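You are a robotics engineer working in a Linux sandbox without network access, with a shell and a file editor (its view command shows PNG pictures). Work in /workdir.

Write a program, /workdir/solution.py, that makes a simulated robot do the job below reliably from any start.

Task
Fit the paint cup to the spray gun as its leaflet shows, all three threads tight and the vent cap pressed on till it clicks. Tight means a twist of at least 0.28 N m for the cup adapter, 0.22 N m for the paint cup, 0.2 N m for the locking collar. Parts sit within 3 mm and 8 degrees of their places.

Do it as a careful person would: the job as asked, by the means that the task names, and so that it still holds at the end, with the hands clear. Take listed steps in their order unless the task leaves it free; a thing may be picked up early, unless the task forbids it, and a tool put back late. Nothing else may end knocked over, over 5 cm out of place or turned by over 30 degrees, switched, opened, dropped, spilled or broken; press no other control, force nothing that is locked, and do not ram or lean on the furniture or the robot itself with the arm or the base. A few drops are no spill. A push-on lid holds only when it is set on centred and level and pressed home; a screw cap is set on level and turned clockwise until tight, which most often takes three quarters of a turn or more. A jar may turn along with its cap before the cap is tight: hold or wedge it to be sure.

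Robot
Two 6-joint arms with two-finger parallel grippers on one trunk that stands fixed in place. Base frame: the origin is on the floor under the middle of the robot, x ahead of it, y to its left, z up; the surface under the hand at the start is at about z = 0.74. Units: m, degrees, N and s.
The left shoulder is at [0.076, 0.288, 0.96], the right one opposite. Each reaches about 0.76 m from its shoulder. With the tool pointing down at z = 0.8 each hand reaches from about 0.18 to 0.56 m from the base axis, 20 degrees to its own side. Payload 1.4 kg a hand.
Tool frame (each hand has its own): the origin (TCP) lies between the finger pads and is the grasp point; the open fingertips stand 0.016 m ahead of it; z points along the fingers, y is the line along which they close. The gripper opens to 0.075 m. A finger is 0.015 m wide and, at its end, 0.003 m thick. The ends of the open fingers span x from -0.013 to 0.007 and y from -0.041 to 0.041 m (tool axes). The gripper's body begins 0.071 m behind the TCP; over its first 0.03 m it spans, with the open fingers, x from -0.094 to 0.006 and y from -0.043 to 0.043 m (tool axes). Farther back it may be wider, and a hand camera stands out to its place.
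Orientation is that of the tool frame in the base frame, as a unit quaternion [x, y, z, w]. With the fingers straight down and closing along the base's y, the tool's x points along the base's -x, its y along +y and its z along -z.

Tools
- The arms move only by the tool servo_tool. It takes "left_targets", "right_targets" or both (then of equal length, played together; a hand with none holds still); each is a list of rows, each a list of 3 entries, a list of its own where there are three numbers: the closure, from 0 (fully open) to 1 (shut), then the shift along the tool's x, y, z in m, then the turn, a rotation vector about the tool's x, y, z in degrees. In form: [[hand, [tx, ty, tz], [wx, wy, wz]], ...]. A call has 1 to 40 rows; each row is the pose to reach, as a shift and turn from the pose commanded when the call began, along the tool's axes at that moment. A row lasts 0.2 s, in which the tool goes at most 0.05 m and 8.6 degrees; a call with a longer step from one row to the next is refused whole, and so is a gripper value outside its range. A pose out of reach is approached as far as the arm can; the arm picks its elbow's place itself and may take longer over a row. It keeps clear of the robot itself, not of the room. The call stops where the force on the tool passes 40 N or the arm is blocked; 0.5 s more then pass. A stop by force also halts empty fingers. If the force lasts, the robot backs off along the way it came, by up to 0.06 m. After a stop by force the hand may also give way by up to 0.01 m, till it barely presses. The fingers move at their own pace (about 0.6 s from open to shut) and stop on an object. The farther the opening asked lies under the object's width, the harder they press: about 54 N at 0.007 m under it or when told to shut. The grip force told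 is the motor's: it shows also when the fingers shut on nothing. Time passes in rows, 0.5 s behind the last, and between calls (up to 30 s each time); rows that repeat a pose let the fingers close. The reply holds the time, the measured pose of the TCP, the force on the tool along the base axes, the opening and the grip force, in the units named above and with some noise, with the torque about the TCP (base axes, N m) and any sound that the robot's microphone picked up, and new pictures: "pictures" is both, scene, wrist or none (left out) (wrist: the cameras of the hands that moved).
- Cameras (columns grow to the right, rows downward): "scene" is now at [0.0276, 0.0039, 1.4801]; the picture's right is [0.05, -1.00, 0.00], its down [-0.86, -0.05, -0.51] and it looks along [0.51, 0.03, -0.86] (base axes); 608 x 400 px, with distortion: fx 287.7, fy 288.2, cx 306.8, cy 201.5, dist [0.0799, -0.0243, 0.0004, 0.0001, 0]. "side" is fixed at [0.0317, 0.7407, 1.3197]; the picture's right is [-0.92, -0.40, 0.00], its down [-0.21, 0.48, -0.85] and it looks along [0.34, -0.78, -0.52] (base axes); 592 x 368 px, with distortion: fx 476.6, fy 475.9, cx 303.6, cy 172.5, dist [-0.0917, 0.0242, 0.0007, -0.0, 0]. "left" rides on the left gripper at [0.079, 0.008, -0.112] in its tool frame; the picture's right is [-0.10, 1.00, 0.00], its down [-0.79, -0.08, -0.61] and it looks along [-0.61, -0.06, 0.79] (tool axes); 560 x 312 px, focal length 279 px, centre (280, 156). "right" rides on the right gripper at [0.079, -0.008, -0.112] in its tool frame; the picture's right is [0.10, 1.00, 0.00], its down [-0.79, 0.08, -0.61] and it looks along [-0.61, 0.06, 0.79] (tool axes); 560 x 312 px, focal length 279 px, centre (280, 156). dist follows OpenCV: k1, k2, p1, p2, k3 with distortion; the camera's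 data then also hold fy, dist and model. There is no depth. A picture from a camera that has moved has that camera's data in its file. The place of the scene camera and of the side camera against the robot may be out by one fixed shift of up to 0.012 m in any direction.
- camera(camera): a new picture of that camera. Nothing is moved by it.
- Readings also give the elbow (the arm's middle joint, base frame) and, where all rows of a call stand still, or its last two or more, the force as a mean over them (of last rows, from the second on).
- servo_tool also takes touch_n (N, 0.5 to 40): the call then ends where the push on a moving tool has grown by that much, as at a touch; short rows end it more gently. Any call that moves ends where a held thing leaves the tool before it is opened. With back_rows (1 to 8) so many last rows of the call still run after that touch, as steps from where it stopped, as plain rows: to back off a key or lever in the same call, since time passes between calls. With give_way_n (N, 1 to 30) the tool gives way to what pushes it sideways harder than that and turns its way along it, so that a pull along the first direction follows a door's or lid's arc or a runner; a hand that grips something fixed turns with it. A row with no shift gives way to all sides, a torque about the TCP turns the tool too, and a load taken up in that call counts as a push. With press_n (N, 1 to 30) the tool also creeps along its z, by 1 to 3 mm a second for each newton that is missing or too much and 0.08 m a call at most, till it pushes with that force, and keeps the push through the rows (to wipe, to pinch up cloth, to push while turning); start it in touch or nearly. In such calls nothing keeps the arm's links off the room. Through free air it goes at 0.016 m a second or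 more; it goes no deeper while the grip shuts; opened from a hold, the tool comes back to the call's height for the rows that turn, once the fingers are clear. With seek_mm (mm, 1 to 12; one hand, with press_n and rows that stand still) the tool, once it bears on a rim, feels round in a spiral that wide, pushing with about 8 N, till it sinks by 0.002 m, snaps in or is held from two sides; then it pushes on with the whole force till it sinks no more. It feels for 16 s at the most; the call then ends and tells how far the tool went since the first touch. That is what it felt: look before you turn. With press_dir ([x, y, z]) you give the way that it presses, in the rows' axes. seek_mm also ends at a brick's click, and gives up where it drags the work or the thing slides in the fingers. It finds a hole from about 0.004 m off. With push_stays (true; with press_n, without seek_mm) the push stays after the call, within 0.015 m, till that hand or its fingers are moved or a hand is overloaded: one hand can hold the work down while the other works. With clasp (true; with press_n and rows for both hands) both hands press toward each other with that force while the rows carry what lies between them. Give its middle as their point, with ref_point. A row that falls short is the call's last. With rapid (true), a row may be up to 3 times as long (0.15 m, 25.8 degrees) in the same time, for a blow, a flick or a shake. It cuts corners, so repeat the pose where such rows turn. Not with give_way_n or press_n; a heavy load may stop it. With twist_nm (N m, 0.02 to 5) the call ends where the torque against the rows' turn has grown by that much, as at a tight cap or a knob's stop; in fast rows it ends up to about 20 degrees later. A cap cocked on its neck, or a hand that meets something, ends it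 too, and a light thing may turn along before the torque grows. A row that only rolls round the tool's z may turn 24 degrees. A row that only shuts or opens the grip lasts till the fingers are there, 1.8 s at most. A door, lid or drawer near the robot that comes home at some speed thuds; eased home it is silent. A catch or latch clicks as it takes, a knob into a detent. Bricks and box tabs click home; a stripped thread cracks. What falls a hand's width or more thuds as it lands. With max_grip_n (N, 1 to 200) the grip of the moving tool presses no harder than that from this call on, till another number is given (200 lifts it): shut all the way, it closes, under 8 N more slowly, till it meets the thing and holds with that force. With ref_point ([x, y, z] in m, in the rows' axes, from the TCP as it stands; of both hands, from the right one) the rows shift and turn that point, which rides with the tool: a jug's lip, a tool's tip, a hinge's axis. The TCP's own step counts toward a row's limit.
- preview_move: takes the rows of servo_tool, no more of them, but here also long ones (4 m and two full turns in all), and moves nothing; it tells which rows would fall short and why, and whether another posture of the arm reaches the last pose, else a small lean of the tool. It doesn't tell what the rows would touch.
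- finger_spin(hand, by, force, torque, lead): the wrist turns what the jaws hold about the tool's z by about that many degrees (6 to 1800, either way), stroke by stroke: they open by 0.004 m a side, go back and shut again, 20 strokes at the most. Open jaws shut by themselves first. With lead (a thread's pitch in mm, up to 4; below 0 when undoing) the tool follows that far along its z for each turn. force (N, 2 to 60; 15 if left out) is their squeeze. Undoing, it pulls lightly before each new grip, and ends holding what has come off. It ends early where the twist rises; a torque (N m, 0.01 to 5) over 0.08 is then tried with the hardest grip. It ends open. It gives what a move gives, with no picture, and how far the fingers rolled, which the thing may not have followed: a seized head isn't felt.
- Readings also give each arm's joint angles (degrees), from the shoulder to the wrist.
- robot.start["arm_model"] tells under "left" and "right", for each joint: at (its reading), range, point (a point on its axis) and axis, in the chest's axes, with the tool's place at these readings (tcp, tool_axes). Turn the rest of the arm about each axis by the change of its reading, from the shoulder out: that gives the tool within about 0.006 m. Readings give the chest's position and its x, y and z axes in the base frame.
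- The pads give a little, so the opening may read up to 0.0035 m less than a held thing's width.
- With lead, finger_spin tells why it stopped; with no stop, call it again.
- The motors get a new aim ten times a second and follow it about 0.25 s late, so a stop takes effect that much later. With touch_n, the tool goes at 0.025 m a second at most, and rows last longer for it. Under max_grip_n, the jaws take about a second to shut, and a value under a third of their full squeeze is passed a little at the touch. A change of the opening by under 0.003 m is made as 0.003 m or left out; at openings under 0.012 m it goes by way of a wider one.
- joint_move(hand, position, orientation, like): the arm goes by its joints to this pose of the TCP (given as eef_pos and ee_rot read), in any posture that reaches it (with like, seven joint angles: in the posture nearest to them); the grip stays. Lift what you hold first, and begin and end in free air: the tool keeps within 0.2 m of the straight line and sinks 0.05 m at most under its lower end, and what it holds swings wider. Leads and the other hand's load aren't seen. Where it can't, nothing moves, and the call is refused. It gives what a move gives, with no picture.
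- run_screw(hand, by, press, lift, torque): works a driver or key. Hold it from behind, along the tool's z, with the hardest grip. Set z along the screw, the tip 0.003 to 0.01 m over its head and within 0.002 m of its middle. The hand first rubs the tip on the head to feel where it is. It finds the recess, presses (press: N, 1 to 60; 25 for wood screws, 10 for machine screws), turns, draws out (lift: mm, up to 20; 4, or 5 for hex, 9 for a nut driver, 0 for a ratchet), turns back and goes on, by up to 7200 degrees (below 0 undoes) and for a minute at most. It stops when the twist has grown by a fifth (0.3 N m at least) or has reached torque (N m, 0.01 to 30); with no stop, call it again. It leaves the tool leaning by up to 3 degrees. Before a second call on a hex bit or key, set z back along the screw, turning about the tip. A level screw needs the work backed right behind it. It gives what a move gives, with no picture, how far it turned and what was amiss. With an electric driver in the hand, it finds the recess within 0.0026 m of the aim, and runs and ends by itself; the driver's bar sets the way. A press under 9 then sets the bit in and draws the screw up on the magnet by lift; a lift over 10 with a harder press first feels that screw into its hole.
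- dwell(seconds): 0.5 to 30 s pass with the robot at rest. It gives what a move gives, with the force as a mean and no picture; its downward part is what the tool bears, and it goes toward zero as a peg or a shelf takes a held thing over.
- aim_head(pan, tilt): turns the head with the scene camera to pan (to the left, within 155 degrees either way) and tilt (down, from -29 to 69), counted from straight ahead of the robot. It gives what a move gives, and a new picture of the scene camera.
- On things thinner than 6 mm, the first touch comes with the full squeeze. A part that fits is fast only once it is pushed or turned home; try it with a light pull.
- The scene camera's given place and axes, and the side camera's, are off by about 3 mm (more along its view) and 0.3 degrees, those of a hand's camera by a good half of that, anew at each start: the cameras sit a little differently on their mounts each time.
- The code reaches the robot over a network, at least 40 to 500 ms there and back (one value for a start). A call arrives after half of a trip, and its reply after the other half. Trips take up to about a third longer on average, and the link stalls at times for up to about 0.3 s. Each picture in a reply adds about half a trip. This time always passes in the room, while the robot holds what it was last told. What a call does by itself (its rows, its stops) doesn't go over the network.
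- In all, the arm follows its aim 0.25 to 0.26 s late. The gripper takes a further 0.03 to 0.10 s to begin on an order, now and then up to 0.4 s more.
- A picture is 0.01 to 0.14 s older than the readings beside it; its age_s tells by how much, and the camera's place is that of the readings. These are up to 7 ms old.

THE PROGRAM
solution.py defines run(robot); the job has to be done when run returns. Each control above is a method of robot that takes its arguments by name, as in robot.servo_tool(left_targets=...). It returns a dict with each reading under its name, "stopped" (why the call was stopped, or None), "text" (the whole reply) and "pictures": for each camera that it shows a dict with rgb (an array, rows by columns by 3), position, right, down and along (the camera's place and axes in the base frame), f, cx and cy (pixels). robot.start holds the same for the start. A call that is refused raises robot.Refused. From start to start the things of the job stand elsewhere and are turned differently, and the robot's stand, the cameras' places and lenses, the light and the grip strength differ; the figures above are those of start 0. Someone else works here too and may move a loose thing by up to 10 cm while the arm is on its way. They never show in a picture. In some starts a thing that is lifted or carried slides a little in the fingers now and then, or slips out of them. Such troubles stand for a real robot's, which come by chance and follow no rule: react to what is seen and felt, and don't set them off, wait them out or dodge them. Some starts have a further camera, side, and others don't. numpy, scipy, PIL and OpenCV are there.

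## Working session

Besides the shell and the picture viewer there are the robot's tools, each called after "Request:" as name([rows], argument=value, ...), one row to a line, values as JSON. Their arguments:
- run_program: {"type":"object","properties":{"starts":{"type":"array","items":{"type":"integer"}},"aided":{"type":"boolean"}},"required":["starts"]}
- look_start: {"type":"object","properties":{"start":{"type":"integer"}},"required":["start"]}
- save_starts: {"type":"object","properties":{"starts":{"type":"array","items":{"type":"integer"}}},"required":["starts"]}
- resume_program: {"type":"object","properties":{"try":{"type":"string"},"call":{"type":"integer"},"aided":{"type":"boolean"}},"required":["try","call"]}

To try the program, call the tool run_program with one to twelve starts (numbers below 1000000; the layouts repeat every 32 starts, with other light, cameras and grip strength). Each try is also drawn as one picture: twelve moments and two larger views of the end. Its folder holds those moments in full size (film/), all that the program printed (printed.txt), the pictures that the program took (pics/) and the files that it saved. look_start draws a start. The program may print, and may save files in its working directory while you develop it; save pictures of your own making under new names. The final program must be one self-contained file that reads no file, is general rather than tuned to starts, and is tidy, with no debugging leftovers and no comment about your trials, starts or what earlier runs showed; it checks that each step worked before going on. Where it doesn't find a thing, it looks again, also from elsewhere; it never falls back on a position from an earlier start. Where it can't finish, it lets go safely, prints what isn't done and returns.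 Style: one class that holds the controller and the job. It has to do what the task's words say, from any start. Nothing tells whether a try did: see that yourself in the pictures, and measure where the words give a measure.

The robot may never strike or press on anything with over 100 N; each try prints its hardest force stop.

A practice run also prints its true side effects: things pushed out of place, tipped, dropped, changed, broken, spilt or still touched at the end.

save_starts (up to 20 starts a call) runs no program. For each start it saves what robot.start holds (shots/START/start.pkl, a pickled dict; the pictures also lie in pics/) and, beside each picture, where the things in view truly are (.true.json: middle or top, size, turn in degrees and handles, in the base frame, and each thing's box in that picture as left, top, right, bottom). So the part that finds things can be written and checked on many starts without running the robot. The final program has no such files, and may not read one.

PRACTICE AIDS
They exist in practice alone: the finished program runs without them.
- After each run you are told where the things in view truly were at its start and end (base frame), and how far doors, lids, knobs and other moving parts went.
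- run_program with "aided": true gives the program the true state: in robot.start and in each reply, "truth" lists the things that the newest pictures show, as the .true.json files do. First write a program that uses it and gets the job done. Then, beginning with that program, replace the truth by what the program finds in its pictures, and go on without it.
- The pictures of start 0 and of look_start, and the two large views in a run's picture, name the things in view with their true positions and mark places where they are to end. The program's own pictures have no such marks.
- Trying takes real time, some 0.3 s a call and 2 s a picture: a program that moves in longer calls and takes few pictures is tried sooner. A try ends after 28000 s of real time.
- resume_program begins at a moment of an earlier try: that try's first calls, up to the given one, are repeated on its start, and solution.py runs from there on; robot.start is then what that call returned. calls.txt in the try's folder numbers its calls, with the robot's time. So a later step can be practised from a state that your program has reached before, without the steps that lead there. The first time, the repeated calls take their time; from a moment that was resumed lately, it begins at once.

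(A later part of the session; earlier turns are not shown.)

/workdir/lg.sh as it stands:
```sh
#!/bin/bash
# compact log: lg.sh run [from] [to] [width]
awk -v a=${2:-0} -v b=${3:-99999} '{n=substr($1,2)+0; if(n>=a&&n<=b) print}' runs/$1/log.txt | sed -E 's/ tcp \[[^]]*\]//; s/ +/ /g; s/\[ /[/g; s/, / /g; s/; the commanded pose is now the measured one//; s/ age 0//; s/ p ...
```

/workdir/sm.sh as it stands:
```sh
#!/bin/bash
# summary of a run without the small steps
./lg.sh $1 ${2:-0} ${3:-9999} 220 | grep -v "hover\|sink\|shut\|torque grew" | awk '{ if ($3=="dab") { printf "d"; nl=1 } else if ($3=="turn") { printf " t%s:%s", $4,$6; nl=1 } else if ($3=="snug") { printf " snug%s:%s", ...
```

```bash
cd /workdir; ./sm.sh 025_start240 56 1200 170 | awk 'NR>10' | cut -c1-200 | head -90
```

```text
[56 76] ==== sealing ring real 372
[62 115] close ring 0.89 [83.8 242.8 -115.2] tilt 1 vs truth [0.8 -2.2 -5.2] tilt 0
[62 115] plan ring left r 11 pitch 0 level 8.7 contact 5.0 play 20 cost 0.0/2.1 z [-1.2 1. -100. ] 
[65 124] sight 0.73 sup 0.78 moved [-1.5 2.4 0.2] own [19.1 -75.1 -167.6]
[72 134] grip own 0.62 0 2.2 vs truth [0.9 -1.7 -5.6] tilt 0
[75 138] grip own 0.54 0 1.6 vs truth [1.3 -0.3 -1.4] tilt 1
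[83 150] line ring own 0.87 0 0.0 sup 0.58 0.62 at [-0.6 0.1 27.4] lean 1.8 gun [0.1 0.1] vs truth [0.5 0.2 0.4] tilt 1
d
[100 175] line ring own 0.86 0 0.7 sup 0.51 0.64 at [0.2 -0.2 0.3] lean 1.3 gun [-0.1 -0.1] vs truth [0.1 -1.2 0.3] tilt 3
[111 193] inspect ring 0.74 at [-0.1 -0.2 0.1] lean 0.9 gun [0.1 0.2] vs truth [-0. -1.1 0.1] tilt 0
[111 193] ==== cup adapter real 524
[117 204] close adapter 0.80 [-94.7 301.1 -100.4] tilt 1 vs truth [-1.7 -0.9 0.6] tilt 0
[117 204] plan adapter left r 13 pitch 0 level 8.0 contact 11.5 play 20 cost 0.0/0.5 z [-1.7 0.4 -100. ] 
[120 212] sight 0.61 sup 0.68 moved [-1. -0.2 1.7] own [77.6 -22.4 -150.4]
[125 220] > stopped in row 4 (left hand): the held thing left the tool
[125 220] SETBACK the cup adapter slipped out of the fingers
[131 229] close adapter 0.81 [-94.4 302.9 -100.6] tilt 1 vs truth [-1.4 -1.1 0.4] tilt 0
[131 229] plan adapter left r 13 pitch -5 level 8.5 contact 11.5 play 20 cost 0.0/0.6 z [5.2 -5.4 -99.7] 
[134 238] sight 0.58 sup 0.66 moved [2.3 -0.3 1.4] own [-46.9 51.9 -156.7]
[140 246] grip own 0.58 0 1.7 vs truth [1.3 -0.7 1.2] tilt 0
[143 256] grip own 0.53 0 1.0 vs truth [0.1 1.8 1.5] tilt 1
[151 271] line adapter own 0.86 0 1.7 sup 0.58 0.62 at [0.3 -2.5 18.8] lean 1.0 gun [-0.1 0.2] vs truth [1.5 -0.3 0.8] tilt 1
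d
[164 297] line adapter own 0.86 0 0.0 sup 0.61 0.64 at [0.2 0.2 3.3] lean 0.7 gun [-0.1 0.2] vs truth [1.3 0.3 0.3] tilt 1
[175 313] inspect adapter 0.65 at [0.5 0.4 2.7] lean 0.5 gun [0.3 0. ] vs truth [0.7 0.4 -0.3] tilt 0
[175 313] turning left pitch 0 level 8.0 arc 200.0
[178 318] sight 0.49 sup 0.65 moved [-1.3 2.7 1.2] own [46.9 -65.2 -155. ]
 t200:0.02 t400:0.04 t601:0.03 t801:0.03 t1001:0.04 t1080:-0.06 T2.9:0.08 T6.4:0.08 T10.2:0.15 T13.8:0.19 T16.9:0.21 T19.4:0.18 T22.4:0.26 T24.4:0.32 T25.8:0.33 T27.1:0.34 T28.4:0.37 T30.1:0.36 T31.4:
[285 499] inspect adapter 0.62 at [-0. 0.3 0. ] lean 1.4 gun [0.2 -0. ] vs truth [0.4 -0.7 0. ] tilt 0
[285 499] ==== plug filter real 959
[291 509] close filter 0.73 [48.2 29.4 -102.9] tilt 1 vs truth [-2.8 0.4 -0.9] tilt 0
[291 509] plan filter left r 6 pitch -10 level 20.0 contact 9.0 play 20 cost 0.6/1.9 z [-18.2 0.8 -98.3] 
[294 517] sight 0.57 sup 0.59 moved [-2.5 -2.4 -1.5] own [54.7 -24.8 -182.5]
[303 529] grip own 0.45 0 2.1 vs truth [-3. 0.2 -2. ] tilt 1
[306 535] grip own 0.52 16 4.0 vs truth [-1. -1.5 -0.9] tilt 1
[314 546] line filter own 0.74 0 0.7 sup 0.59 0.46 at [-2.8 -4.9 25.2] lean 19.2 gun [0.3 0. ] vs truth [-2.9 -3. -0.5] tilt 1
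[316 549] > left hand out of reach approached as far as the arm can: row 6 (row 6: the arm would meet the other arm; short by 0.001 m and 4.0 degrees)
[325 563] line filter own 0.72 0 1.6 sup 0.57 0.48 at [-1.3 -2.4 24.8] lean 16.4 gun [0.3 0.1] vs truth [-2.6 -3. -0.7] tilt 5
[327 566] > left hand out of reach approached as far as the arm can: row 8 (row 8: the arm would meet the other arm; short by 0.002 m and 4.0 degrees)
[336 580] line filter own 0.70 0 0.0 sup 0.53 0.52 at [2.2 -1.1 24.6] lean 12.0 gun [0.3 0.1] vs truth [0.4 -2.4 0.3] tilt 10
[338 583] > left hand out of reach approached as far as the arm can: row 4 (row 4: the arm would meet the other arm; short by 0.003 m and 4.0 degrees)
[347 597] line filter own 0.72 0 0.0 sup 0.53 0.51 at [2.3 -1.7 24.3] lean 12.6 gun [0.3 0.1] vs truth [0.5 -2.8 0. ] tilt 10
[349 600] > left hand out of reach approached as far as the arm can: row 4 (row 4: the arm would meet the other arm; short by 0.003 m and 4.0 degrees)
[358 614] line filter own 0.69 8 1.3 sup 0.53 0.49 at [3.6 -0. 24.1] lean 4.0 gun [0.3 0.2] vs truth [0.7 -2.5 0. ] tilt 11
[359 616] > left hand out of reach approached as far as the arm can: row 4 (row 4: the arm would meet the other arm; short by 0.003 m and 1.0 degrees)
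dddddddddd
[378 654] PREVIEW right hand would fall short: row 6 7 8 (row 6: the arm would meet the other arm; short by 0.011 m and 3.0 degrees; no clear posture reaches the last pos
[379 654] PREVIEW right hand would fall short: row 3 4 5 6 7 8 (row 3: the arm would meet the other arm; short by 0.012 m and 5.0 degrees; no clear posture reaches the la
[380 654] PREVIEW right hand would fall short: row 7 8 (row 7: the arm would meet the other arm; short by 0.013 m and 3.0 degrees; no clear posture reaches the last pose 
[385 661] line filter own 0.74 0 0.0 sup 0.52 0.46 at [1.2 2.6 14.3] lean 1.3 gun [0.5 0.2] vs truth [5.5 -3.5 -1.7] tilt 15
[389 667] > left hand out of reach approached as far as the arm can: row 3 (row 3: the arm would meet the other arm; short by 0.003 m and 0.0 degrees)
dddddddddd
[405 700] > stopped in row 18 (left hand): the arm was blocked (arm near the other arm)
[408 703] PREVIEW right hand would fall short: row 2 3 4 (row 2: the arm would meet the other arm; short by 0.007 m and 2.0 degrees; no clear posture reaches the last pos
[409 705] > right hand out of reach approached as far as the arm can: row 2 (row 2: the arm would meet the other arm; short by 0.006 m and 2.0 degrees)
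[412 709] line filter own 0.76 0 7.3 sup 0.48 0.49 at [-1.4 0.4 11.1] lean 2.3 gun [0.6 0.1] vs truth [4.6 -3.7 -8.9] tilt 14
d
[421 722] PREVIEW right hand would fall short: row 3 4 (row 3: the arm would meet the other arm; short by 0.003 m and 1.0 degrees; no clear posture reaches the last pose 
[422 722] PREVIEW right hand would fall short: row 3 4 (row 3: the arm would meet the other arm; short by 0.003 m and 1.0 degrees; no clear posture reaches the last pose 
[423 722] PREVIEW right hand would fall short: row 3 4 (row 3: the arm would meet the other arm; short by 0.003 m and 1.0 degrees; no clear posture reaches the last pose 
[424 722] PREVIEW right hand would fall short: row 2 3 4 5 6 7 8 9 10 (row 2: the arm would meet the other arm; short by 0.006 m and 1.0 degrees; another posture of the a
[425 724] > right hand out of reach approached as far as the arm can: row 2 (row 2: the arm would meet the other arm; short by 0.005 m and 1.0 degrees)
[427 727] PREVIEW right hand would fall short: row 2 3 4 5 6 7 8 9 10 (row 2: the arm would meet the other arm; short by 0.008 m and 2.0 degrees; another posture of the a
[428 728] > right hand out of reach approached as far as the arm can: row 2 (row 2: the arm would meet the other arm; short by 0.008 m and 2.0 degrees)
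[430 730] PREVIEW right hand would fall short: row 2 3 4 5 6 7 8 9 10 (row 2: the arm would meet the other arm; short by 0.007 m and 2.0 degrees; another posture of the a
[431 732] > right hand out of reach approached as far as the arm can: row 2 (row 2: the arm would meet the other arm; short by 0.007 m and 2.0 degrees)
[439 743] line filter own 0.71 0 0.0 sup 0.47 0.49 at [-0.2 -0.3 2.3] lean 1.3 gun [0.1 0.1] vs truth [3.1 -4.3 -10.7] tilt 12
[450 761] inspect filter 0.15 at [0.2 -0. -2. ] lean 0.4 gun [0.8 0.2] vs truth [19.6 19.1 134. ] tilt 90
[456 771] spot filter NONE 2
[465 783] spot filter 0.13 [87.2 65. -103.5] tilt 50 vs truth [106.2 84. -1.5] tilt 90
[491 833] spot filter 0.23 [-161.2 -228.4 -109.2] tilt 38 vs truth [-142.2 -209.4 -7.2] tilt 90
[497 859] close filter 0.23 [-160.2 -228.8 -109.9] tilt 38 vs truth [-141.2 -209.8 -7.9] tilt 90
[549 941] spot filter 0.24 [-160.2 -229.3 -109. ] tilt 39 vs truth [-141.2 -210.3 -7. ] tilt 90
[555 969] close filter 0.22 [-160.6 -228.8 -110.3] tilt 39 vs truth [-141.6 -209.8 -8.3] tilt 90
[555 969] plan filter left r 6 pitch 70 level 24.1 contact 6.5 play 20 cost 1.1/4.0 z [-54.8 -21.2 -80.9] 
[560 981] sight 0.12 sup 0.32 moved [0.1 -0.5 1.3] own [-115.8 -69.6 -96. ]
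[560 981] SETBACK the plug filter is no longer where it was
[568 997] close filter 0.24 [-159.6 -228.3 -110.1] tilt 35 vs truth [-140.6 -209.3 -8.1] tilt 90
[577 1011] spot filter 0.24 [-160.8 -229.6 -107.5] tilt 42 vs truth [-141.8 -210.6 -5.5] tilt 90
[583 1028] close filter 0.25 [-160.8 -232. -107.4] tilt 43 vs truth [-141.8 -213. -5.4] tilt 90
[611 1068] spot filter 0.22 [-160.6 -229.7 -107. ] tilt 47 vs truth [-141.6 -210.7 -5. ] tilt 90
[617 1097] close filter 0.25 [-160.2 -229.3 -109.5] tilt 38 vs truth [-141.2 -210.3 -7.5] tilt 90
[669 1179] spot filter 0.23 [-161.6 -232.8 -110.7] tilt 24 vs truth [-142.6 -213.8 -8.7] tilt 90
[675 1203] close filter 0.23 [-160.4 -228.9 -110.1] tilt 36 vs truth [-141.4 -209.9 -8.1] tilt 90
[675 1203] plan filter right r 6 pitch -50 level 26.3 contact 5.5 play 20 cost 0.9/4.5 z [-45.6 10.3 -88.4] 
[678 1209] sight 0.18 sup 0.32 moved [-3.5 1.7 2.3] own [0.8 74. -172.2]
[678 1209] SETBACK the plug filter is no longer where it was
[684 1218] close filter 0.27 [-160.8 -229.1 -107.2] tilt 36 vs truth [-141.8 -210.1 -5.2] tilt 90
[693 1232] spot filter 0.24 [-161.1 -229.8 -106.8] tilt 35 vs truth [-142.1 -210.8 -4.8] tilt 90
[699 1250] close filter 0.26 [-160.1 -231.3 -107.7] tilt 40 vs truth [-141.1 -212.3 -5.7] tilt 90
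```

View /workdir/runs/025_start240/sheet0.png

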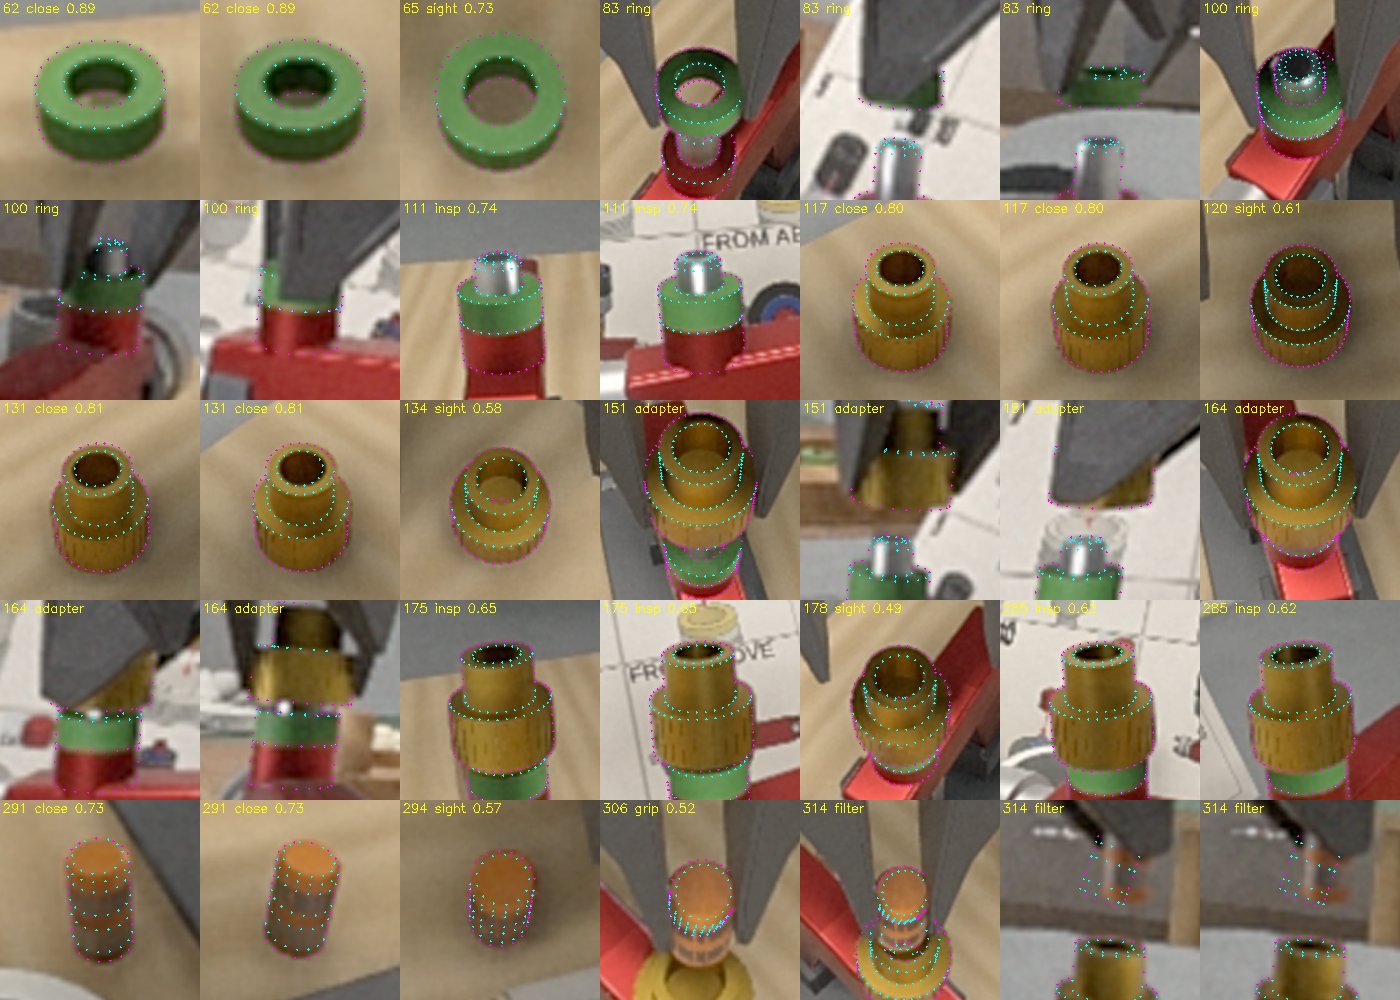

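```bash
cd /workdir && ls && wc -l geo.py vis.py slf.py parts.py det.py job.py devj.py
```

```text
__pycache__
b.sh
ba.py
build.sh
c1.py
cal.py
d0.py
d1.py
d10.py
d11.py
d12.py
d13.py
d2.py
d3.py
d4.py
d5.py
d6.py
d7.py
d8.py
d9.py
det.py
dev.py
devj.py
dv.py
ed.py
ex1.py
ex10.py
ex11.py
ex2.py
ex3.py
ex4.py
ex5.py
ex6.py
ex7.py
ex8.py
ex9.py
fd.py
fitk.py
full.py
geo.py
job.py
k1.py
kin.py
lg.sh
lib.py
m1.py
m2.py
m3.py
m4.py
m5.py
old
parts.py
pics
prof.py
pv.py
q1.py
q2.py
q3.py
q4.py
q5.py
q6.py
runs
shots
slf.py
sm.sh
solution.py
start0
t1.py
t10.py
t11.py
t12.py
t13.py
t14.py
t2.py
t3.py
t4.py
t5.py
t6.py
t7.py
t8.py
t9.py
tcal.py
tmp
tools.py
vis.py
   167 geo.py
   350 vis.py
   113 slf.py
    68 parts.py
   193 det.py
  1074 job.py
   114 devj.py
  2079 total
```

```bash
cd /workdir && sed -n 1,520p job.py
```

```text
from det import *

# ---------------------------------------------------------------- the job
CAMERA_PLACE = np.array([0.079, 0.0, -0.112])
PUSHING_TIP, HOOK = np.array([0.004, 0.0, 0.016]), np.array([-0.003, 0.0, 0.009])
SLIM, AMPLE = 0.8, 1.6
CARRY_GRIP, SPIN_GRIP, FIRM_GRIP, FULL_GRIP = 25, 14, 35, 200
PICK_PLAY, RELEASE_PLAY, TIGHT_PLAY = 0.02, 0.012, 0.009
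STIFFNESS = np.array([80.0, 80, 80, 10, 10, 10])
BEARINGS = np.arange(0, 360, 10.0)
SURVEY = [(0.30, 0.38, 0.90, -10, 0, 0), (0.40, 0.33, 0.92, -60, 15, 15), (0.40, 0.22, 0.96, 5, 25, -15),
          (0.40, 0.10, 0.97, -45, 25, -10), (0.33, 0.0, 0.97, 20, 20, 0), (0.24, 0.08, 0.95, -10, 0, 20),
          (0.24, 0.2, 0.89, -50, 5, -15), (0.29, 0.25, 0.87, 15, -5, 10)]
PLAINEST_FIRST = ["locking collar", "cup lid", "paint strainer", "sealing ring", "vent cap", "cup adapter",
                  "plug filter", "cup liner", "paint cup"]


def readings(reply, hand):
    """An arm's joint angles, TCP and tool axes as a reply tells them."""
    return (np.radians(reply[hand + "_joint angles"])[JOINTS], np.array(reply[hand + "_eef_pos"]),
            Rotation.from_quat(reply[hand + "_ee_rot"]).as_matrix())


def carried(thing, place, axes):
    """A body given in tool axes, in the base frame."""
    return body(thing.shape, place + axes @ thing.origin, axes @ thing.axis)


def in_tool(thing, place, axes):
    return body(thing.shape, (thing.origin - place) @ axes, thing.axis @ axes)


def poses_round(thing, bearing, pitch, level):
    """Tool poses that pinch a body at a level, from bearings round its axis."""
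    axes = np.column_stack([*across(thing.axis), thing.axis]) @ pointing(bearing, pitch)
    return pinch_place(thing, axes, level), axes


def pinch_place(thing, axes, level):
    return thing.origin + np.multiply.outer(level, thing.axis) - axes @ PINCH


def shortfall(value, enough):
    return np.maximum(1 - value / enough, 0)


class Setback(Exception):
    """A step went wrong and has to be taken up again."""


class NoWay(Setback):
    """No way was found to make a move."""


class SprayGunJob:
    """Drives both arms through the leaflet's steps, checking each one in the hand cameras."""

    def __init__(self, robot):
        self.robot, self.reply = robot, robot.start
        self.errors = {hand: np.zeros(len(ERROR_SPREAD)) for hand in SIDE}
        self.aim = {hand: self.read_pose(hand) for hand in SIDE}
        self.closure = dict.fromkeys(SIDE, 0.0)
        self.held = dict.fromkeys(SIDE)
        self.loose, self.stack, self.blocks = {}, [], []
        self.table, self.board, self.clicked = TABLE_HEIGHT, None, False
        self.last_grip, self.shunned = None, []
        self.random = np.random.default_rng(0)

    # ------------------------------------------------------------ readings and pictures

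    def call(self, control, **arguments):
        self.reply = getattr(self.robot, control)(**arguments)
        self.clicked |= bool(re.search("heard:.*(snap|click)", self.reply["text"]))
        return self.reply

    def read_pose(self, hand):
        return readings(self.reply, hand)[1:]

    def width(self, hand):
        return self.reply[hand + "_grip_width"]

    def pose(self, hand, reply=None):
        q, place, axes = readings(reply or self.reply, hand)
        return corrected(SIDE[hand], q, self.errors[hand], place, axes)

    def joints(self, hand):
        return self.solve(hand, *self.pose(hand))

    def in_hand(self, hand):
        return carried(self.held[hand].thing, *self.pose(hand))

    def look(self, hand):
        """A picture from a hand's camera, taken again where the arm had not yet come to rest."""
        for _ in range(4):
            before = self.read_pose(hand)[0]
            reply = self.call("servo_tool", pictures="wrist", **self.rows(hand, [self.aim[hand]]))
            if np.linalg.norm(self.read_pose(hand)[0] - before) < 0.0025:
                break
        return self.view(hand, reply)

    def view(self, hand, reply):
        picture = reply["pictures"][hand]
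        axes = Rotation.from_matrix(np.c_[picture["right"], picture["down"], picture["along"]]).as_matrix()
        view = Record(camera=hand, q=readings(reply, hand)[0], read_eye=np.array(picture["position"]), read_axes=axes,
                      focal=picture["f"], centre=np.array([picture["cx"], picture["cy"]]) - 0.5, slack=0.0007,
                      rgb=picture["rgb"], image=cv2.GaussianBlur(picture["rgb"].astype(np.float32), (0, 0), 0.6),
                      hands=[(*self.pose(one, reply), reply[one + "_grip_width"]) for one in SIDE],
                      blocks=self.blocks, maps={})
        place_camera(view, self.errors[hand])
        return view

    # ------------------------------------------------------------ where the arms can be

    def solve(self, hand, place, axes):
        return inverse(SIDE[hand], place - arm_shift(SIDE[hand], self.errors[hand]), axes)

    def slack(self, hand, q):
        """How far (degrees) the joints are from their ends, from a stretched elbow and from a wrist's flip."""
        read = q - self.errors[hand][:6]
        ends = np.degrees(np.minimum(read - JOINT_LOW, JOINT_HIGH - read)) - [0, 0, 0, 1.5, 20, 0]
        return np.minimum(ends.min(-1), np.degrees(q[..., 2]) - 24)

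    def obstacles(self, but=None):
        return [thing for name, thing in self.loose.items() if name != but] + self.stack

    def room_distance(self, points, things):
        """Distance of points from the table, the fixed things and these bodies."""
        shape, points = points.shape[:-1], points.reshape(-1, 3)
        nearest = points[:, 2] - self.table
        for block in self.blocks:
            nearest = np.minimum(nearest, box_distance(block, points))
        for thing in things:
            offset = points - middle(thing)
            near = np.einsum("ni,ni->n", offset, offset) < (thing.shape.reach + 0.08) ** 2
            nearest[near] = np.minimum(nearest[near], distance(thing, points[near]))
        return nearest.reshape(shape)

    def balls(self, hand, q, width):
        return arm_balls(SIDE[hand], q, width) + arm_shift(SIDE[hand], self.errors[hand])

    def body_clearance(self, hand, q, width, other=True):
        """Room left between an arm and the robot's trunk, its own upper arm and the other arm."""
        balls, joints = arm_balls(SIDE[hand], q - self.errors[hand][:6], width), forward(SIDE[hand], q)[2]
        trunk = np.linalg.norm(np.maximum(balls[..., ::2] - [0.166, 0.89], 0), axis=-1)
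        shoulder, elbow = joints[..., None, 1, :], joints[..., None, 2, :]
        own = np.minimum(segment_distance(arm_base(SIDE[hand]) - 0.1 * UP, arm_base(SIDE[hand]), balls) - 0.065,
                         segment_distance(shoulder, elbow, balls) - 0.05)
        own[..., len(HAND_BALLS):] = 1
        nearest = (np.minimum(trunk, own) - BALL_RADII).min(-1)
        if other:
            far = arm_balls(SIDE[OTHER[hand]], readings(self.reply, OTHER[hand])[0], self.width(OTHER[hand]))
            some = np.r_[0:len(HAND_BALLS) - 8:4, len(HAND_BALLS) - 8:len(BALL_RADII)]
            gaps = np.linalg.norm(balls[..., some, None, :] - far[some], axis=-1) - BALL_RADII[some]
            nearest = np.minimum(nearest, (gaps.min(-1) - BALL_RADII[some]).min(-1) - 0.05)
        return nearest

    def clearance(self, hand, q, width):
        """Room left round an arm, and round what it carries, at these joint angles (any batch)."""
        nearest = (self.room_distance(self.balls(hand, q, width), self.obstacles()) - BALL_RADII).min(-1)
        if self.held[hand]:
            place, axes = forward(SIDE[hand], q)[:2]
            place = place + arm_shift(SIDE[hand], self.errors[hand])
            points = place[..., None, :] + rim_points(self.held[hand].thing) @ np.swapaxes(axes, -1, -2)
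            nearest = np.minimum(nearest, self.room_distance(points, self.obstacles()).min(-1))
        return np.minimum(nearest, self.body_clearance(hand, q, width) + 0.01)

    # ------------------------------------------------------------ moving

    def to_read(self, hand, q):
        """The pose that the readings show when the joints truly stand at q."""
        read = q - joint_errors(SIDE[hand], q, self.errors[hand])
        return forward(SIDE[hand], q - joint_errors(SIDE[hand], read, self.errors[hand]))[:2]

    def rows(self, hand, poses):
        (place, axes), turn, rows = self.aim[hand], np.zeros(3), []
        for p, a in poses:
            short = log(axes.T @ a)
            turn = min(short, short - 2 * np.pi * unit(short), key=lambda way: np.linalg.norm(way - turn))
            rows.append([self.closure[hand], ((p - place) @ axes).tolist(), np.degrees(turn).tolist()])
        return {hand + "_targets": rows}

    def play(self, hand, poses, **options):
        """Send poses, as the readings tell them, as rows; returns why the call stopped, or None."""
        for start in range(0, len(poses), 40):
            batch = poses[start:start + 40]
            reply = self.call("servo_tool", **self.rows(hand, batch), **options)
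            stopped = reply["stopped"] or ("out of reach" if "short by" in reply["text"] else None)
            self.aim[hand] = self.read_pose(hand) if stopped else batch[-1]
            if f"({OTHER[hand]} hand)" in (stopped or ""):
                self.aim[OTHER[hand]] = self.read_pose(OTHER[hand])
            self.check_holds()
            if stopped:
                if self.held[hand] and not self.held[OTHER[hand]] and "other arm" in reply["text"]:
                    self.park(OTHER[hand])
                return stopped
        return None

    def check_holds(self):
        for hand, held in self.held.items():
            if held and self.width(hand) < 2 * held.radius - 0.006:
                self.loose[held.name] = posed(held.thing.shape, self.pose(hand)[0], UP, self.board)
                self.held[hand] = None
                raise Setback(f"the {held.name} slipped out of the fingers")

    def slide(self, hand, shift, turn=np.zeros(3), pivot=None, step=0.02, rest=0, **options):
        """Move the tool from its present aim by a shift and a turn about a pivot, in the true base frame."""
        place, axes = self.pose(hand)
        pivot = place if pivot is None else pivot
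        sweep = np.linalg.norm(shift) + np.linalg.norm(np.cross(turn, place - pivot))
        count = int(max(1, np.ceil(sweep / step), np.ceil(np.degrees(np.linalg.norm(turn)) / 8)))
        turns = rot(np.outer(np.arange(count + 1) / count, turn))
        places = pivot + np.outer(np.arange(count + 1) / count, shift) + turns @ (place - pivot)
        (p0, a0), *reads = [self.to_read(hand, q) for q in self.solve(hand, places, turns @ axes)]
        aim_place, aim_axes = self.aim[hand]
        poses = [(aim_place + p - p0, a @ a0.T @ aim_axes) for p, a in reads]
        return self.play(hand, poses + poses[-1:] * rest, **options)

    def slide_to(self, hand, place, axes, **options):
        here, now = self.pose(hand)
        return self.slide(hand, place - here, log(axes @ now.T), **options)

    def settle(self, hand, place, axes, within=0.001):
        for leeway in (0, 0, 0.0005, 0.0015, 0.002, 0.0025, 0.003):
            here, now = self.pose(hand)
            if np.linalg.norm(place - here) < within + leeway and np.linalg.norm(log(axes @ now.T)) < 0.02 + 10 * leeway:
                return
            self.slide_to(hand, place, axes, rest=1)

    def approach(self, hand, place, axes):
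        """Cover the last stretch to a pose, slowly at the end."""
        self.slide_to(hand, place + 0.15 * (self.pose(hand)[0] - place), axes, step=0.012, rest=1)
        self.settle(hand, place, axes)
        if np.linalg.norm(self.pose(hand)[0] - place) > 0.005:
            raise Setback(f"the {hand} hand did not get to its place")

    def route(self, hand, goal, width):
        """The shortest smooth joint path found that keeps clear of everything, or None."""
        start, t = inverse(SIDE[hand], *self.aim[hand]), np.linspace(0, 1, 21)[:, None]
        start = start + joint_errors(SIDE[hand], start, self.errors[hand]) if start[2] else self.joints(hand)
        ends = self.clearance(hand, np.array([start, goal]), width)
        line, lift = start + t * (goal - start), np.radians([0, -25, 0, 0, 0, 0])
        for spread in (0, 0.3, 0.6, 1.0, 1.0, 1.5, 1.5, 2.0, 2.0):
            bends = spread * (lift * self.random.random((40 if spread else 1, 2, 1, 1)) + self.random.normal(
                0, np.radians([20, 15, 25, 20, 12, 12]), (40 if spread else 1, 2, 1, 6)))
            paths = line + 3 * t * (1 - t) * ((1 - t) * bends[:, 0] + t * bends[:, 1])
            paths = paths[self.slack(hand, paths).min(1) > min(2, self.slack(hand, line[::20]).min() - 0.1)]
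            lengths = np.linalg.norm(np.diff(paths, axis=1) * [3, 3, 2, 1, 1, 0.7], axis=2).sum(1)
            for path in paths[np.argsort(lengths)]:
                gone = np.r_[0, np.linalg.norm(np.diff(forward(SIDE[hand], path)[0], axis=0), axis=1).cumsum()]
                needed = np.minimum(ends[0] + 0.15 * gone, ends[1] + 0.15 * (gone[-1] - gone)) - 0.002
                if (self.clearance(hand, path, width) > np.minimum(needed, 0.02)).all():
                    return path
        return None

    def travel(self, hand, place, axes):
        """Go to a pose through free air."""
        width = self.width(hand) if self.held[hand] else OPEN * (1 - self.closure[hand])
        for _ in range(3):
            path = self.route(hand, self.solve(hand, place, axes), width)
            if path is None:
                break
            poses = self.paced(hand, path)
            short = re.search(r"short: row ([\d ]+)", self.preview(self.rows(hand, poses[::-1][::len(poses) // 40 + 1][::-1])))
            if short and int(short[1].split()[-1]) > 2:
                continue
            if re.search("force|outside", self.play(hand, poses) or ""):
                raise Setback(f"the {hand} arm met something on its way")
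            if np.linalg.norm(self.pose(hand)[0] - place) > 0.008:
                self.call("dwell", seconds=2)
            here, now = self.pose(hand)
            if np.linalg.norm(here - place) < 0.014 and np.linalg.norm(log(axes @ now.T)) < 0.1:
                return
            self.aim[hand] = self.read_pose(hand)
        raise NoWay(f"the {hand} arm found no clear way")

    def preview(self, rows):
        return self.robot.preview_move(**rows)["text"]

    def paced(self, hand, path):
        """A joint path as poses a row apart, with a soft start and end."""
        places, frames = forward(SIDE[hand], path)[:2]
        rows = np.maximum.reduce([np.linalg.norm(np.diff(places, axis=0), axis=1) / 0.04,
                                  np.linalg.norm(log(frames[1:] @ np.swapaxes(frames[:-1], 1, 2)), axis=1) / 0.125,
                                  np.abs(np.diff(path[:, :3], axis=0)).max(1) / 0.09])
        done = np.r_[0, rows.cumsum()]
        steps = np.arange(1, int(done[-1]) + 5)
        marks = np.minimum(1, np.minimum(steps / 3, steps[::-1] / 5)).cumsum()
        poses = [self.to_read(hand, np.array([np.interp(mark, done, joint) for joint in path.T]))
                 for mark in marks * done[-1] / marks[-1]]
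        return self.lead_in(hand, poses[0]) + poses

    def lead_in(self, hand, pose):
        """Rows from the present aim toward a pose, where that is more than one row away."""
        place, axes = self.aim[hand]
        shift, turn = pose[0] - place, log(pose[1] @ axes.T)
        count = int(max(np.linalg.norm(shift) / 0.04, np.linalg.norm(turn) / 0.125)) + 1
        return [(place + shift * i / count, rot(turn * i / count) @ axes) for i in range(1, count)]

    def lean_on(self, hand, place, axes, forces, point):
        """Stay at a true tool pose while pushing with one force after another at a point given in tool axes."""
        q = self.solve(hand, place, axes)
        tcp, _, joints, hinges = forward(SIDE[hand], q)
        levers = np.cross(hinges, tcp + axes @ point - joints)
        poses = [self.to_read(hand, q + levers @ force / STIFFNESS) for force in forces]
        return self.play(hand, self.lead_in(hand, poses[0]) + poses)

    def relax(self, hand):
        """Stop pushing, by aiming at where the tool is."""
        self.play(hand, self.lead_in(hand, self.read_pose(hand)) + [self.read_pose(hand)])

    def set_opening(self, hand, width, force=None):
        self.closure[hand] = float(np.clip(1 - width / OPEN, 0, 1))
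        self.play(hand, [self.aim[hand]], **({"max_grip_n": force} if force else {}))

    def let_go(self, hand, radius):
        """Open the fingers just clear of a part, which then counts as loose where it is."""
        self.relax(hand)
        if self.held[hand]:
            self.loose[self.held[hand].name], self.held[hand] = self.in_hand(hand), None
        self.set_opening(hand, 2 * radius + RELEASE_PLAY)

    def way_out(self, hand, place, axes, width, gap=0.035):
        """The shift, up or back along the fingers, that takes a hand most clearly away from a pose."""
        shifts = gap * unit(np.array([UP, UP - axes[:, 2], -axes[:, 2]]))
        places = place + np.linspace(0.2, 1, 5)[:, None, None] * shifts
        q = self.solve(hand, places, np.broadcast_to(axes, (5, 3, 3, 3)))
        room = self.clearance(hand, q, width)
        merit = np.minimum(room.min(0), 0.004) + 0.1 * np.minimum(room[-1], 0.02) - (self.slack(hand, q).min(0) < 1)
        return shifts[np.argmax(merit - [0, 1e-5, 2e-5])]

    def withdraw(self, hand):
        return self.slide(hand, self.way_out(hand, *self.pose(hand), self.width(hand), 0.04), step=0.012)

    def park(self, hand):
        place = np.array([0.29, 0.33 * SIDE[hand], 0.98])
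        if np.linalg.norm(self.pose(hand)[0] - place) > 0.025:
            self.closure[hand] = self.closure[hand] if self.held[hand] else SLIM
            self.travel(hand, place, pointing(0, 10))

    # ------------------------------------------------------------ looking

    def face(self, hand, target, span, elevation, avoid=()):
        """Turn a camera on a point from about this far and this high (degrees), across other bearings."""
        yaw, tilt, away, sideways, ahead = combinations(np.arange(-120, 121, 12), np.arange(0, 81, 10),
                                                        span * np.array([1, 1.25, 1.6]), [-0.4, 0, 0.4], [0.35, 0.5])
        axes = pointing(yaw, tilt)
        rays = np.einsum("nij,nj->ni", axes, unit(np.c_[-ahead, sideways, np.ones(len(yaw))]))
        places = target - away[:, None] * rays - axes @ CAMERA_PLACE
        q = self.solve(hand, places, axes)
        cost = (np.abs(np.degrees(np.arcsin(-rays[:, 2])) - elevation) / 20 + 2 * away / span + np.abs(sideways)
                + 0.25 * np.linalg.norm(q - self.joints(hand), axis=1) - ahead + 4 * shortfall(q[:, 2], 0.95))
        for bearing in avoid:
            cost += 3 * (unit(rays * [1, 1, 0]) @ bearing) ** 2
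        order = np.argsort(cost)
        order = order[((self.slack(hand, q) > 6) & (places[:, 2] > self.table + 0.09))[order]]
        far = self.balls(OTHER[hand], self.joints(OTHER[hand]), self.width(OTHER[hand]))
        between = [thing for thing in self.obstacles() if np.linalg.norm((middle(thing) - target)[:2]) > 0.02]
        self.closure[hand] = 0.0
        for start in range(0, len(order), 40):
            batch = order[start:start + 40]
            sight = target - np.linspace(0.04, away[batch], 16, axis=1)[..., None] * rays[batch, None]
            behind = np.linalg.norm(sight[:, 1:, None] - far, axis=-1) - BALL_RADII
            good = ((self.clearance(hand, q[batch], OPEN) > 0.02) & (behind.min((1, 2)) > 0.012)
                    & (self.room_distance(sight, between).min(1) > 0.008))
            for i in batch[good][:3]:
                with suppress(NoWay):
                    return self.travel(hand, places[i], axes[i])
        raise NoWay(f"the {hand} hand found nowhere to look from")

    def look_round(self, hand, target, span, elevation, count=2):
        """Views of a point from different sides."""
        views, bearings = [], []
        for _ in range(count):
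            self.face(hand, target, span, elevation, bearings)
            views.append(self.look(hand))
            bearings.append(unit((target - views[-1].eye) * [1, 1, 0]))
        return views

    def look_down_on(self, target, span, count=2):
        """Views of a place on the table with the nearer hand, and with the other one where those are too alike."""
        views = []
        for hand in sorted(SIDE, key=lambda hand: -SIDE[hand] * target[1]):
            with suppress(NoWay):
                self.park(OTHER[hand])
                views += self.look_round(hand, target, span, 48, 1 if views else count)
                if count == 1 or max(degrees_between(views[0].eye - target, view.eye - target) for view in views) > 20:
                    break
        return views

    def survey(self):
        """Look at the table from all round, work out what the readings are out by, and find the gun."""
        shots = []
        for hand in SIDE:
            self.park(hand)
        for shift in ((0, 0, 0), (0.03, -0.02, 0.04), (-0.03, 0.02, 0.07)):
            for hand, side in SIDE.items():
                for x, y, z, yaw, tilt, roll in SURVEY:
                    with suppress(NoWay):
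                        self.travel(hand, np.add([x, y * side, z], shift), pointing(yaw * side, tilt, roll * side))
                        shots.append((self.look(hand), self.reply))
                self.park(hand)
            self.errors, points = calibrate([view for view, _ in shots])
            views = [self.view(view.camera, reply) for view, reply in shots]
            inlet, support = find_inlet(views)
            self.note("inlet", inlet, support, len(points))
            if len(points) > 150 and support > 0.25:
                self.map_room(inlet, find_heading(views, inlet), points)
                return views
        raise Setback("the spray gun was not found")

    def map_room(self, inlet, heading, points):
        """Put in the board, the leaflet, the robot's trunk, the gun in its stand and a fence at each side."""
        axes, foot = about(2, heading), inlet.origin - INLET_OVER_BOARD * UP
        self.stack, self.table = [inlet, body(SPIGOT, inlet.origin, inlet.axis)], foot[2] - BOARD_THICKNESS
        self.board = box((*BOARD_LOW, -0.05), (*BOARD_HIGH, 0), foot, axes)
        self.blocks += [self.board, find_leaflet(points, foot), box((-0.4, -0.4, 0), (0.145, 0.4, 0.882)),
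                        *(box(low, high, foot, axes) for low, high in np.array(GUN_BOXES + FENCES) / 1000)]

    # ------------------------------------------------------------ finding the parts

    def spot(self, name, views, near=None):
        """Note a part's best pose in these views, anywhere or near a place; returns how sure that is."""
        shape, others = PARTS[name].shape, self.obstacles(but=name)
        spots = likely_spots(shape, views, self.blocks, others) if near is None else [near]
        thing, before = find_part(shape, spots, views, self.board, others), self.loose.pop(name, None)
        self.note("spot", name, thing, views, near is not None)
        if thing is None or thing.score < POSSIBLE:
            return 0.0
        head = before.axis if before else unit(thing.origin - self.board.centre)
        if shape.two_way and thing.axis @ (UP + 0.5 * head) < 0:
            thing.origin, thing.axis = thing.origin + shape.high * thing.axis, -thing.axis
        self.loose[name] = thing
        return thing.score

    def locate(self, name):
        """Measure a loose part from close by, and return the views; where it isn't found, search ever wider."""
        inlet, wide = self.stack[0].origin, []
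        last = [middle(self.loose[name])] if name in self.loose else []
        sweep = [inlet + (x, y, -0.09) for y in (0.3, 0.1, -0.1, -0.3) for x in (-0.1, 0.1)]
        for enough, targets, span, count in ((LIKELY, last, 0.28, 3), (0.3, sweep, 0.3, 1), (0.26, sweep, 0.22, 2),
                                             (POSSIBLE, [], 0, 0)):
            if name in self.loose:
                place = middle(self.loose[name])
                close = self.look_down_on(place, 0.19)
                if self.spot(name, close, place) > enough:
                    return close
                wide += close
            for target in targets:
                wide += self.look_down_on(target, span, count)
            if targets:
                self.spot(name, wide)
        raise Setback(f"the {name} was not found")

    def gone(self, views):
        """The loose parts that these views should show, and don't."""
        names = []
        for name, thing in self.loose.items():
            near, copy = best_views(thing, views, 2), body(thing.shape, thing.origin, thing.axis)
            edges = [seen_outline(thing, view, self.obstacles(but=name)) for view in near]
            near = [view for view, edge in zip(near, edges) if len(edge.points) > max(30, 0.7 * edge.whole)]
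            if near and (score := search([copy], near, 0.008, self.obstacles(but=name))) < POSSIBLE:
                names.append(name)
            if near: self.note("gone", name, score)
        return names

    def take_stock(self, views):
        unsure = [name for name in PLAINEST_FIRST if self.spot(name, views) < SURE]
        for name in unsure:
            with suppress(Setback):
                self.locate(name)

    # ------------------------------------------------------------ planning grips

    def seat(self, name, rise=0.0):
        """Where a part belongs on the gun, or so far over that."""
        inlet = self.stack[0]
        return body(PARTS[name].shape, inlet.origin + (PARTS[name].seat + rise) * inlet.axis, inlet.axis)

    def obstacles_at(self, name):
        """What will stand on the gun and on the table when it is a part's turn."""
        names, turn = list(PARTS), list(PARTS).index(name)
        return [*self.stack[:2], *map(self.seat, names[:turn]),
                *(self.loose[later] for later in names[turn + 1:] if later in self.loose)]

    def grounded(self, thing):
        """A body, let down or raised onto the ground where it seems to be nearly on that."""
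        gap = height_over_ground(thing, self.board)
        return body(thing.shape, thing.origin - gap * (-0.009 < gap < 0.006) * UP, thing.axis)

    def grip_costs(self, grips, thing, play, things, bearings=BEARINGS):
        """How awkward it is to hold a body, by hand, grip and bearing; infinite where the arm cannot."""
        row, bearing = combinations(np.arange(len(grips)), bearings)
        places, axes = poses_round(thing, bearing, grips.pitch[row], grips.level[row])
        lean, costs = np.degrees(np.arcsin(np.abs(axes[:, 2, 1]))), np.full((2, len(row)), np.inf)
        for cost, hand in zip(costs, SIDE):
            index = np.flatnonzero((axes[:, 2, 2] < 0.1) & (lean < 60))
            q = self.solve(hand, places[index], axes[index])
            slack = np.minimum(self.slack(hand, q), self.slack(hand, self.solve(hand, places[index] + 0.03 * UP, axes[index])))
            index, q, slack = index[slack > 2], q[slack > 2], slack[slack > 2]
            widths = np.minimum(2 * grips.radius[row[index]] + play, OPEN)
            balls = self.balls(hand, q, widths)
            clear = (balls[..., 2] - BALL_RADII).min(1) > self.table - 0.003
            index, q, slack, balls = index[clear], q[clear], slack[clear], balls[clear]
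            gaps, own = self.room_distance(balls, things) - BALL_RADII, self.body_clearance(hand, q, widths[clear], False)
            tips, rest = gaps[:, FINGERTIPS].min(1), gaps[:, ~FINGERTIPS].min(1)
            cramped = (2 * shortfall(rest, 0.015) + 5 * shortfall(rest, 0.005) + 2 * shortfall(tips, 0.002)
                       + 2 * shortfall(own, 0.012))
            strained = (shortfall(slack, 15) + 2 * shortfall(slack, 5) + lean[index] / 30 + shortfall(40, lean[index] + 1) * 8
                        + 6 * np.maximum(-SIDE[hand] * places[index, 1] - 0.12, 0))
            cost[index] = np.where((tips > -0.003) & (rest > 0.001) & (own > 0.002), cramped + strained, np.inf)
        return costs.reshape(2, len(grips), len(bearings))

    def seating_costs(self, name, grips):
        """How awkward it is to hold a part on and over its seat, by hand, grip and bearing."""
        kit, costs = PARTS[name], np.full((2, len(grips), len(BEARINGS)), np.inf)
        costs[:, grips.seats] = np.maximum(*(self.grip_costs(grips[grips.seats], self.seat(name, rise), RELEASE_PLAY,
                                                             self.obstacles_at(name)) for rise in (0, kit.entry)))
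        return costs

    def resting_places(self, name):
```

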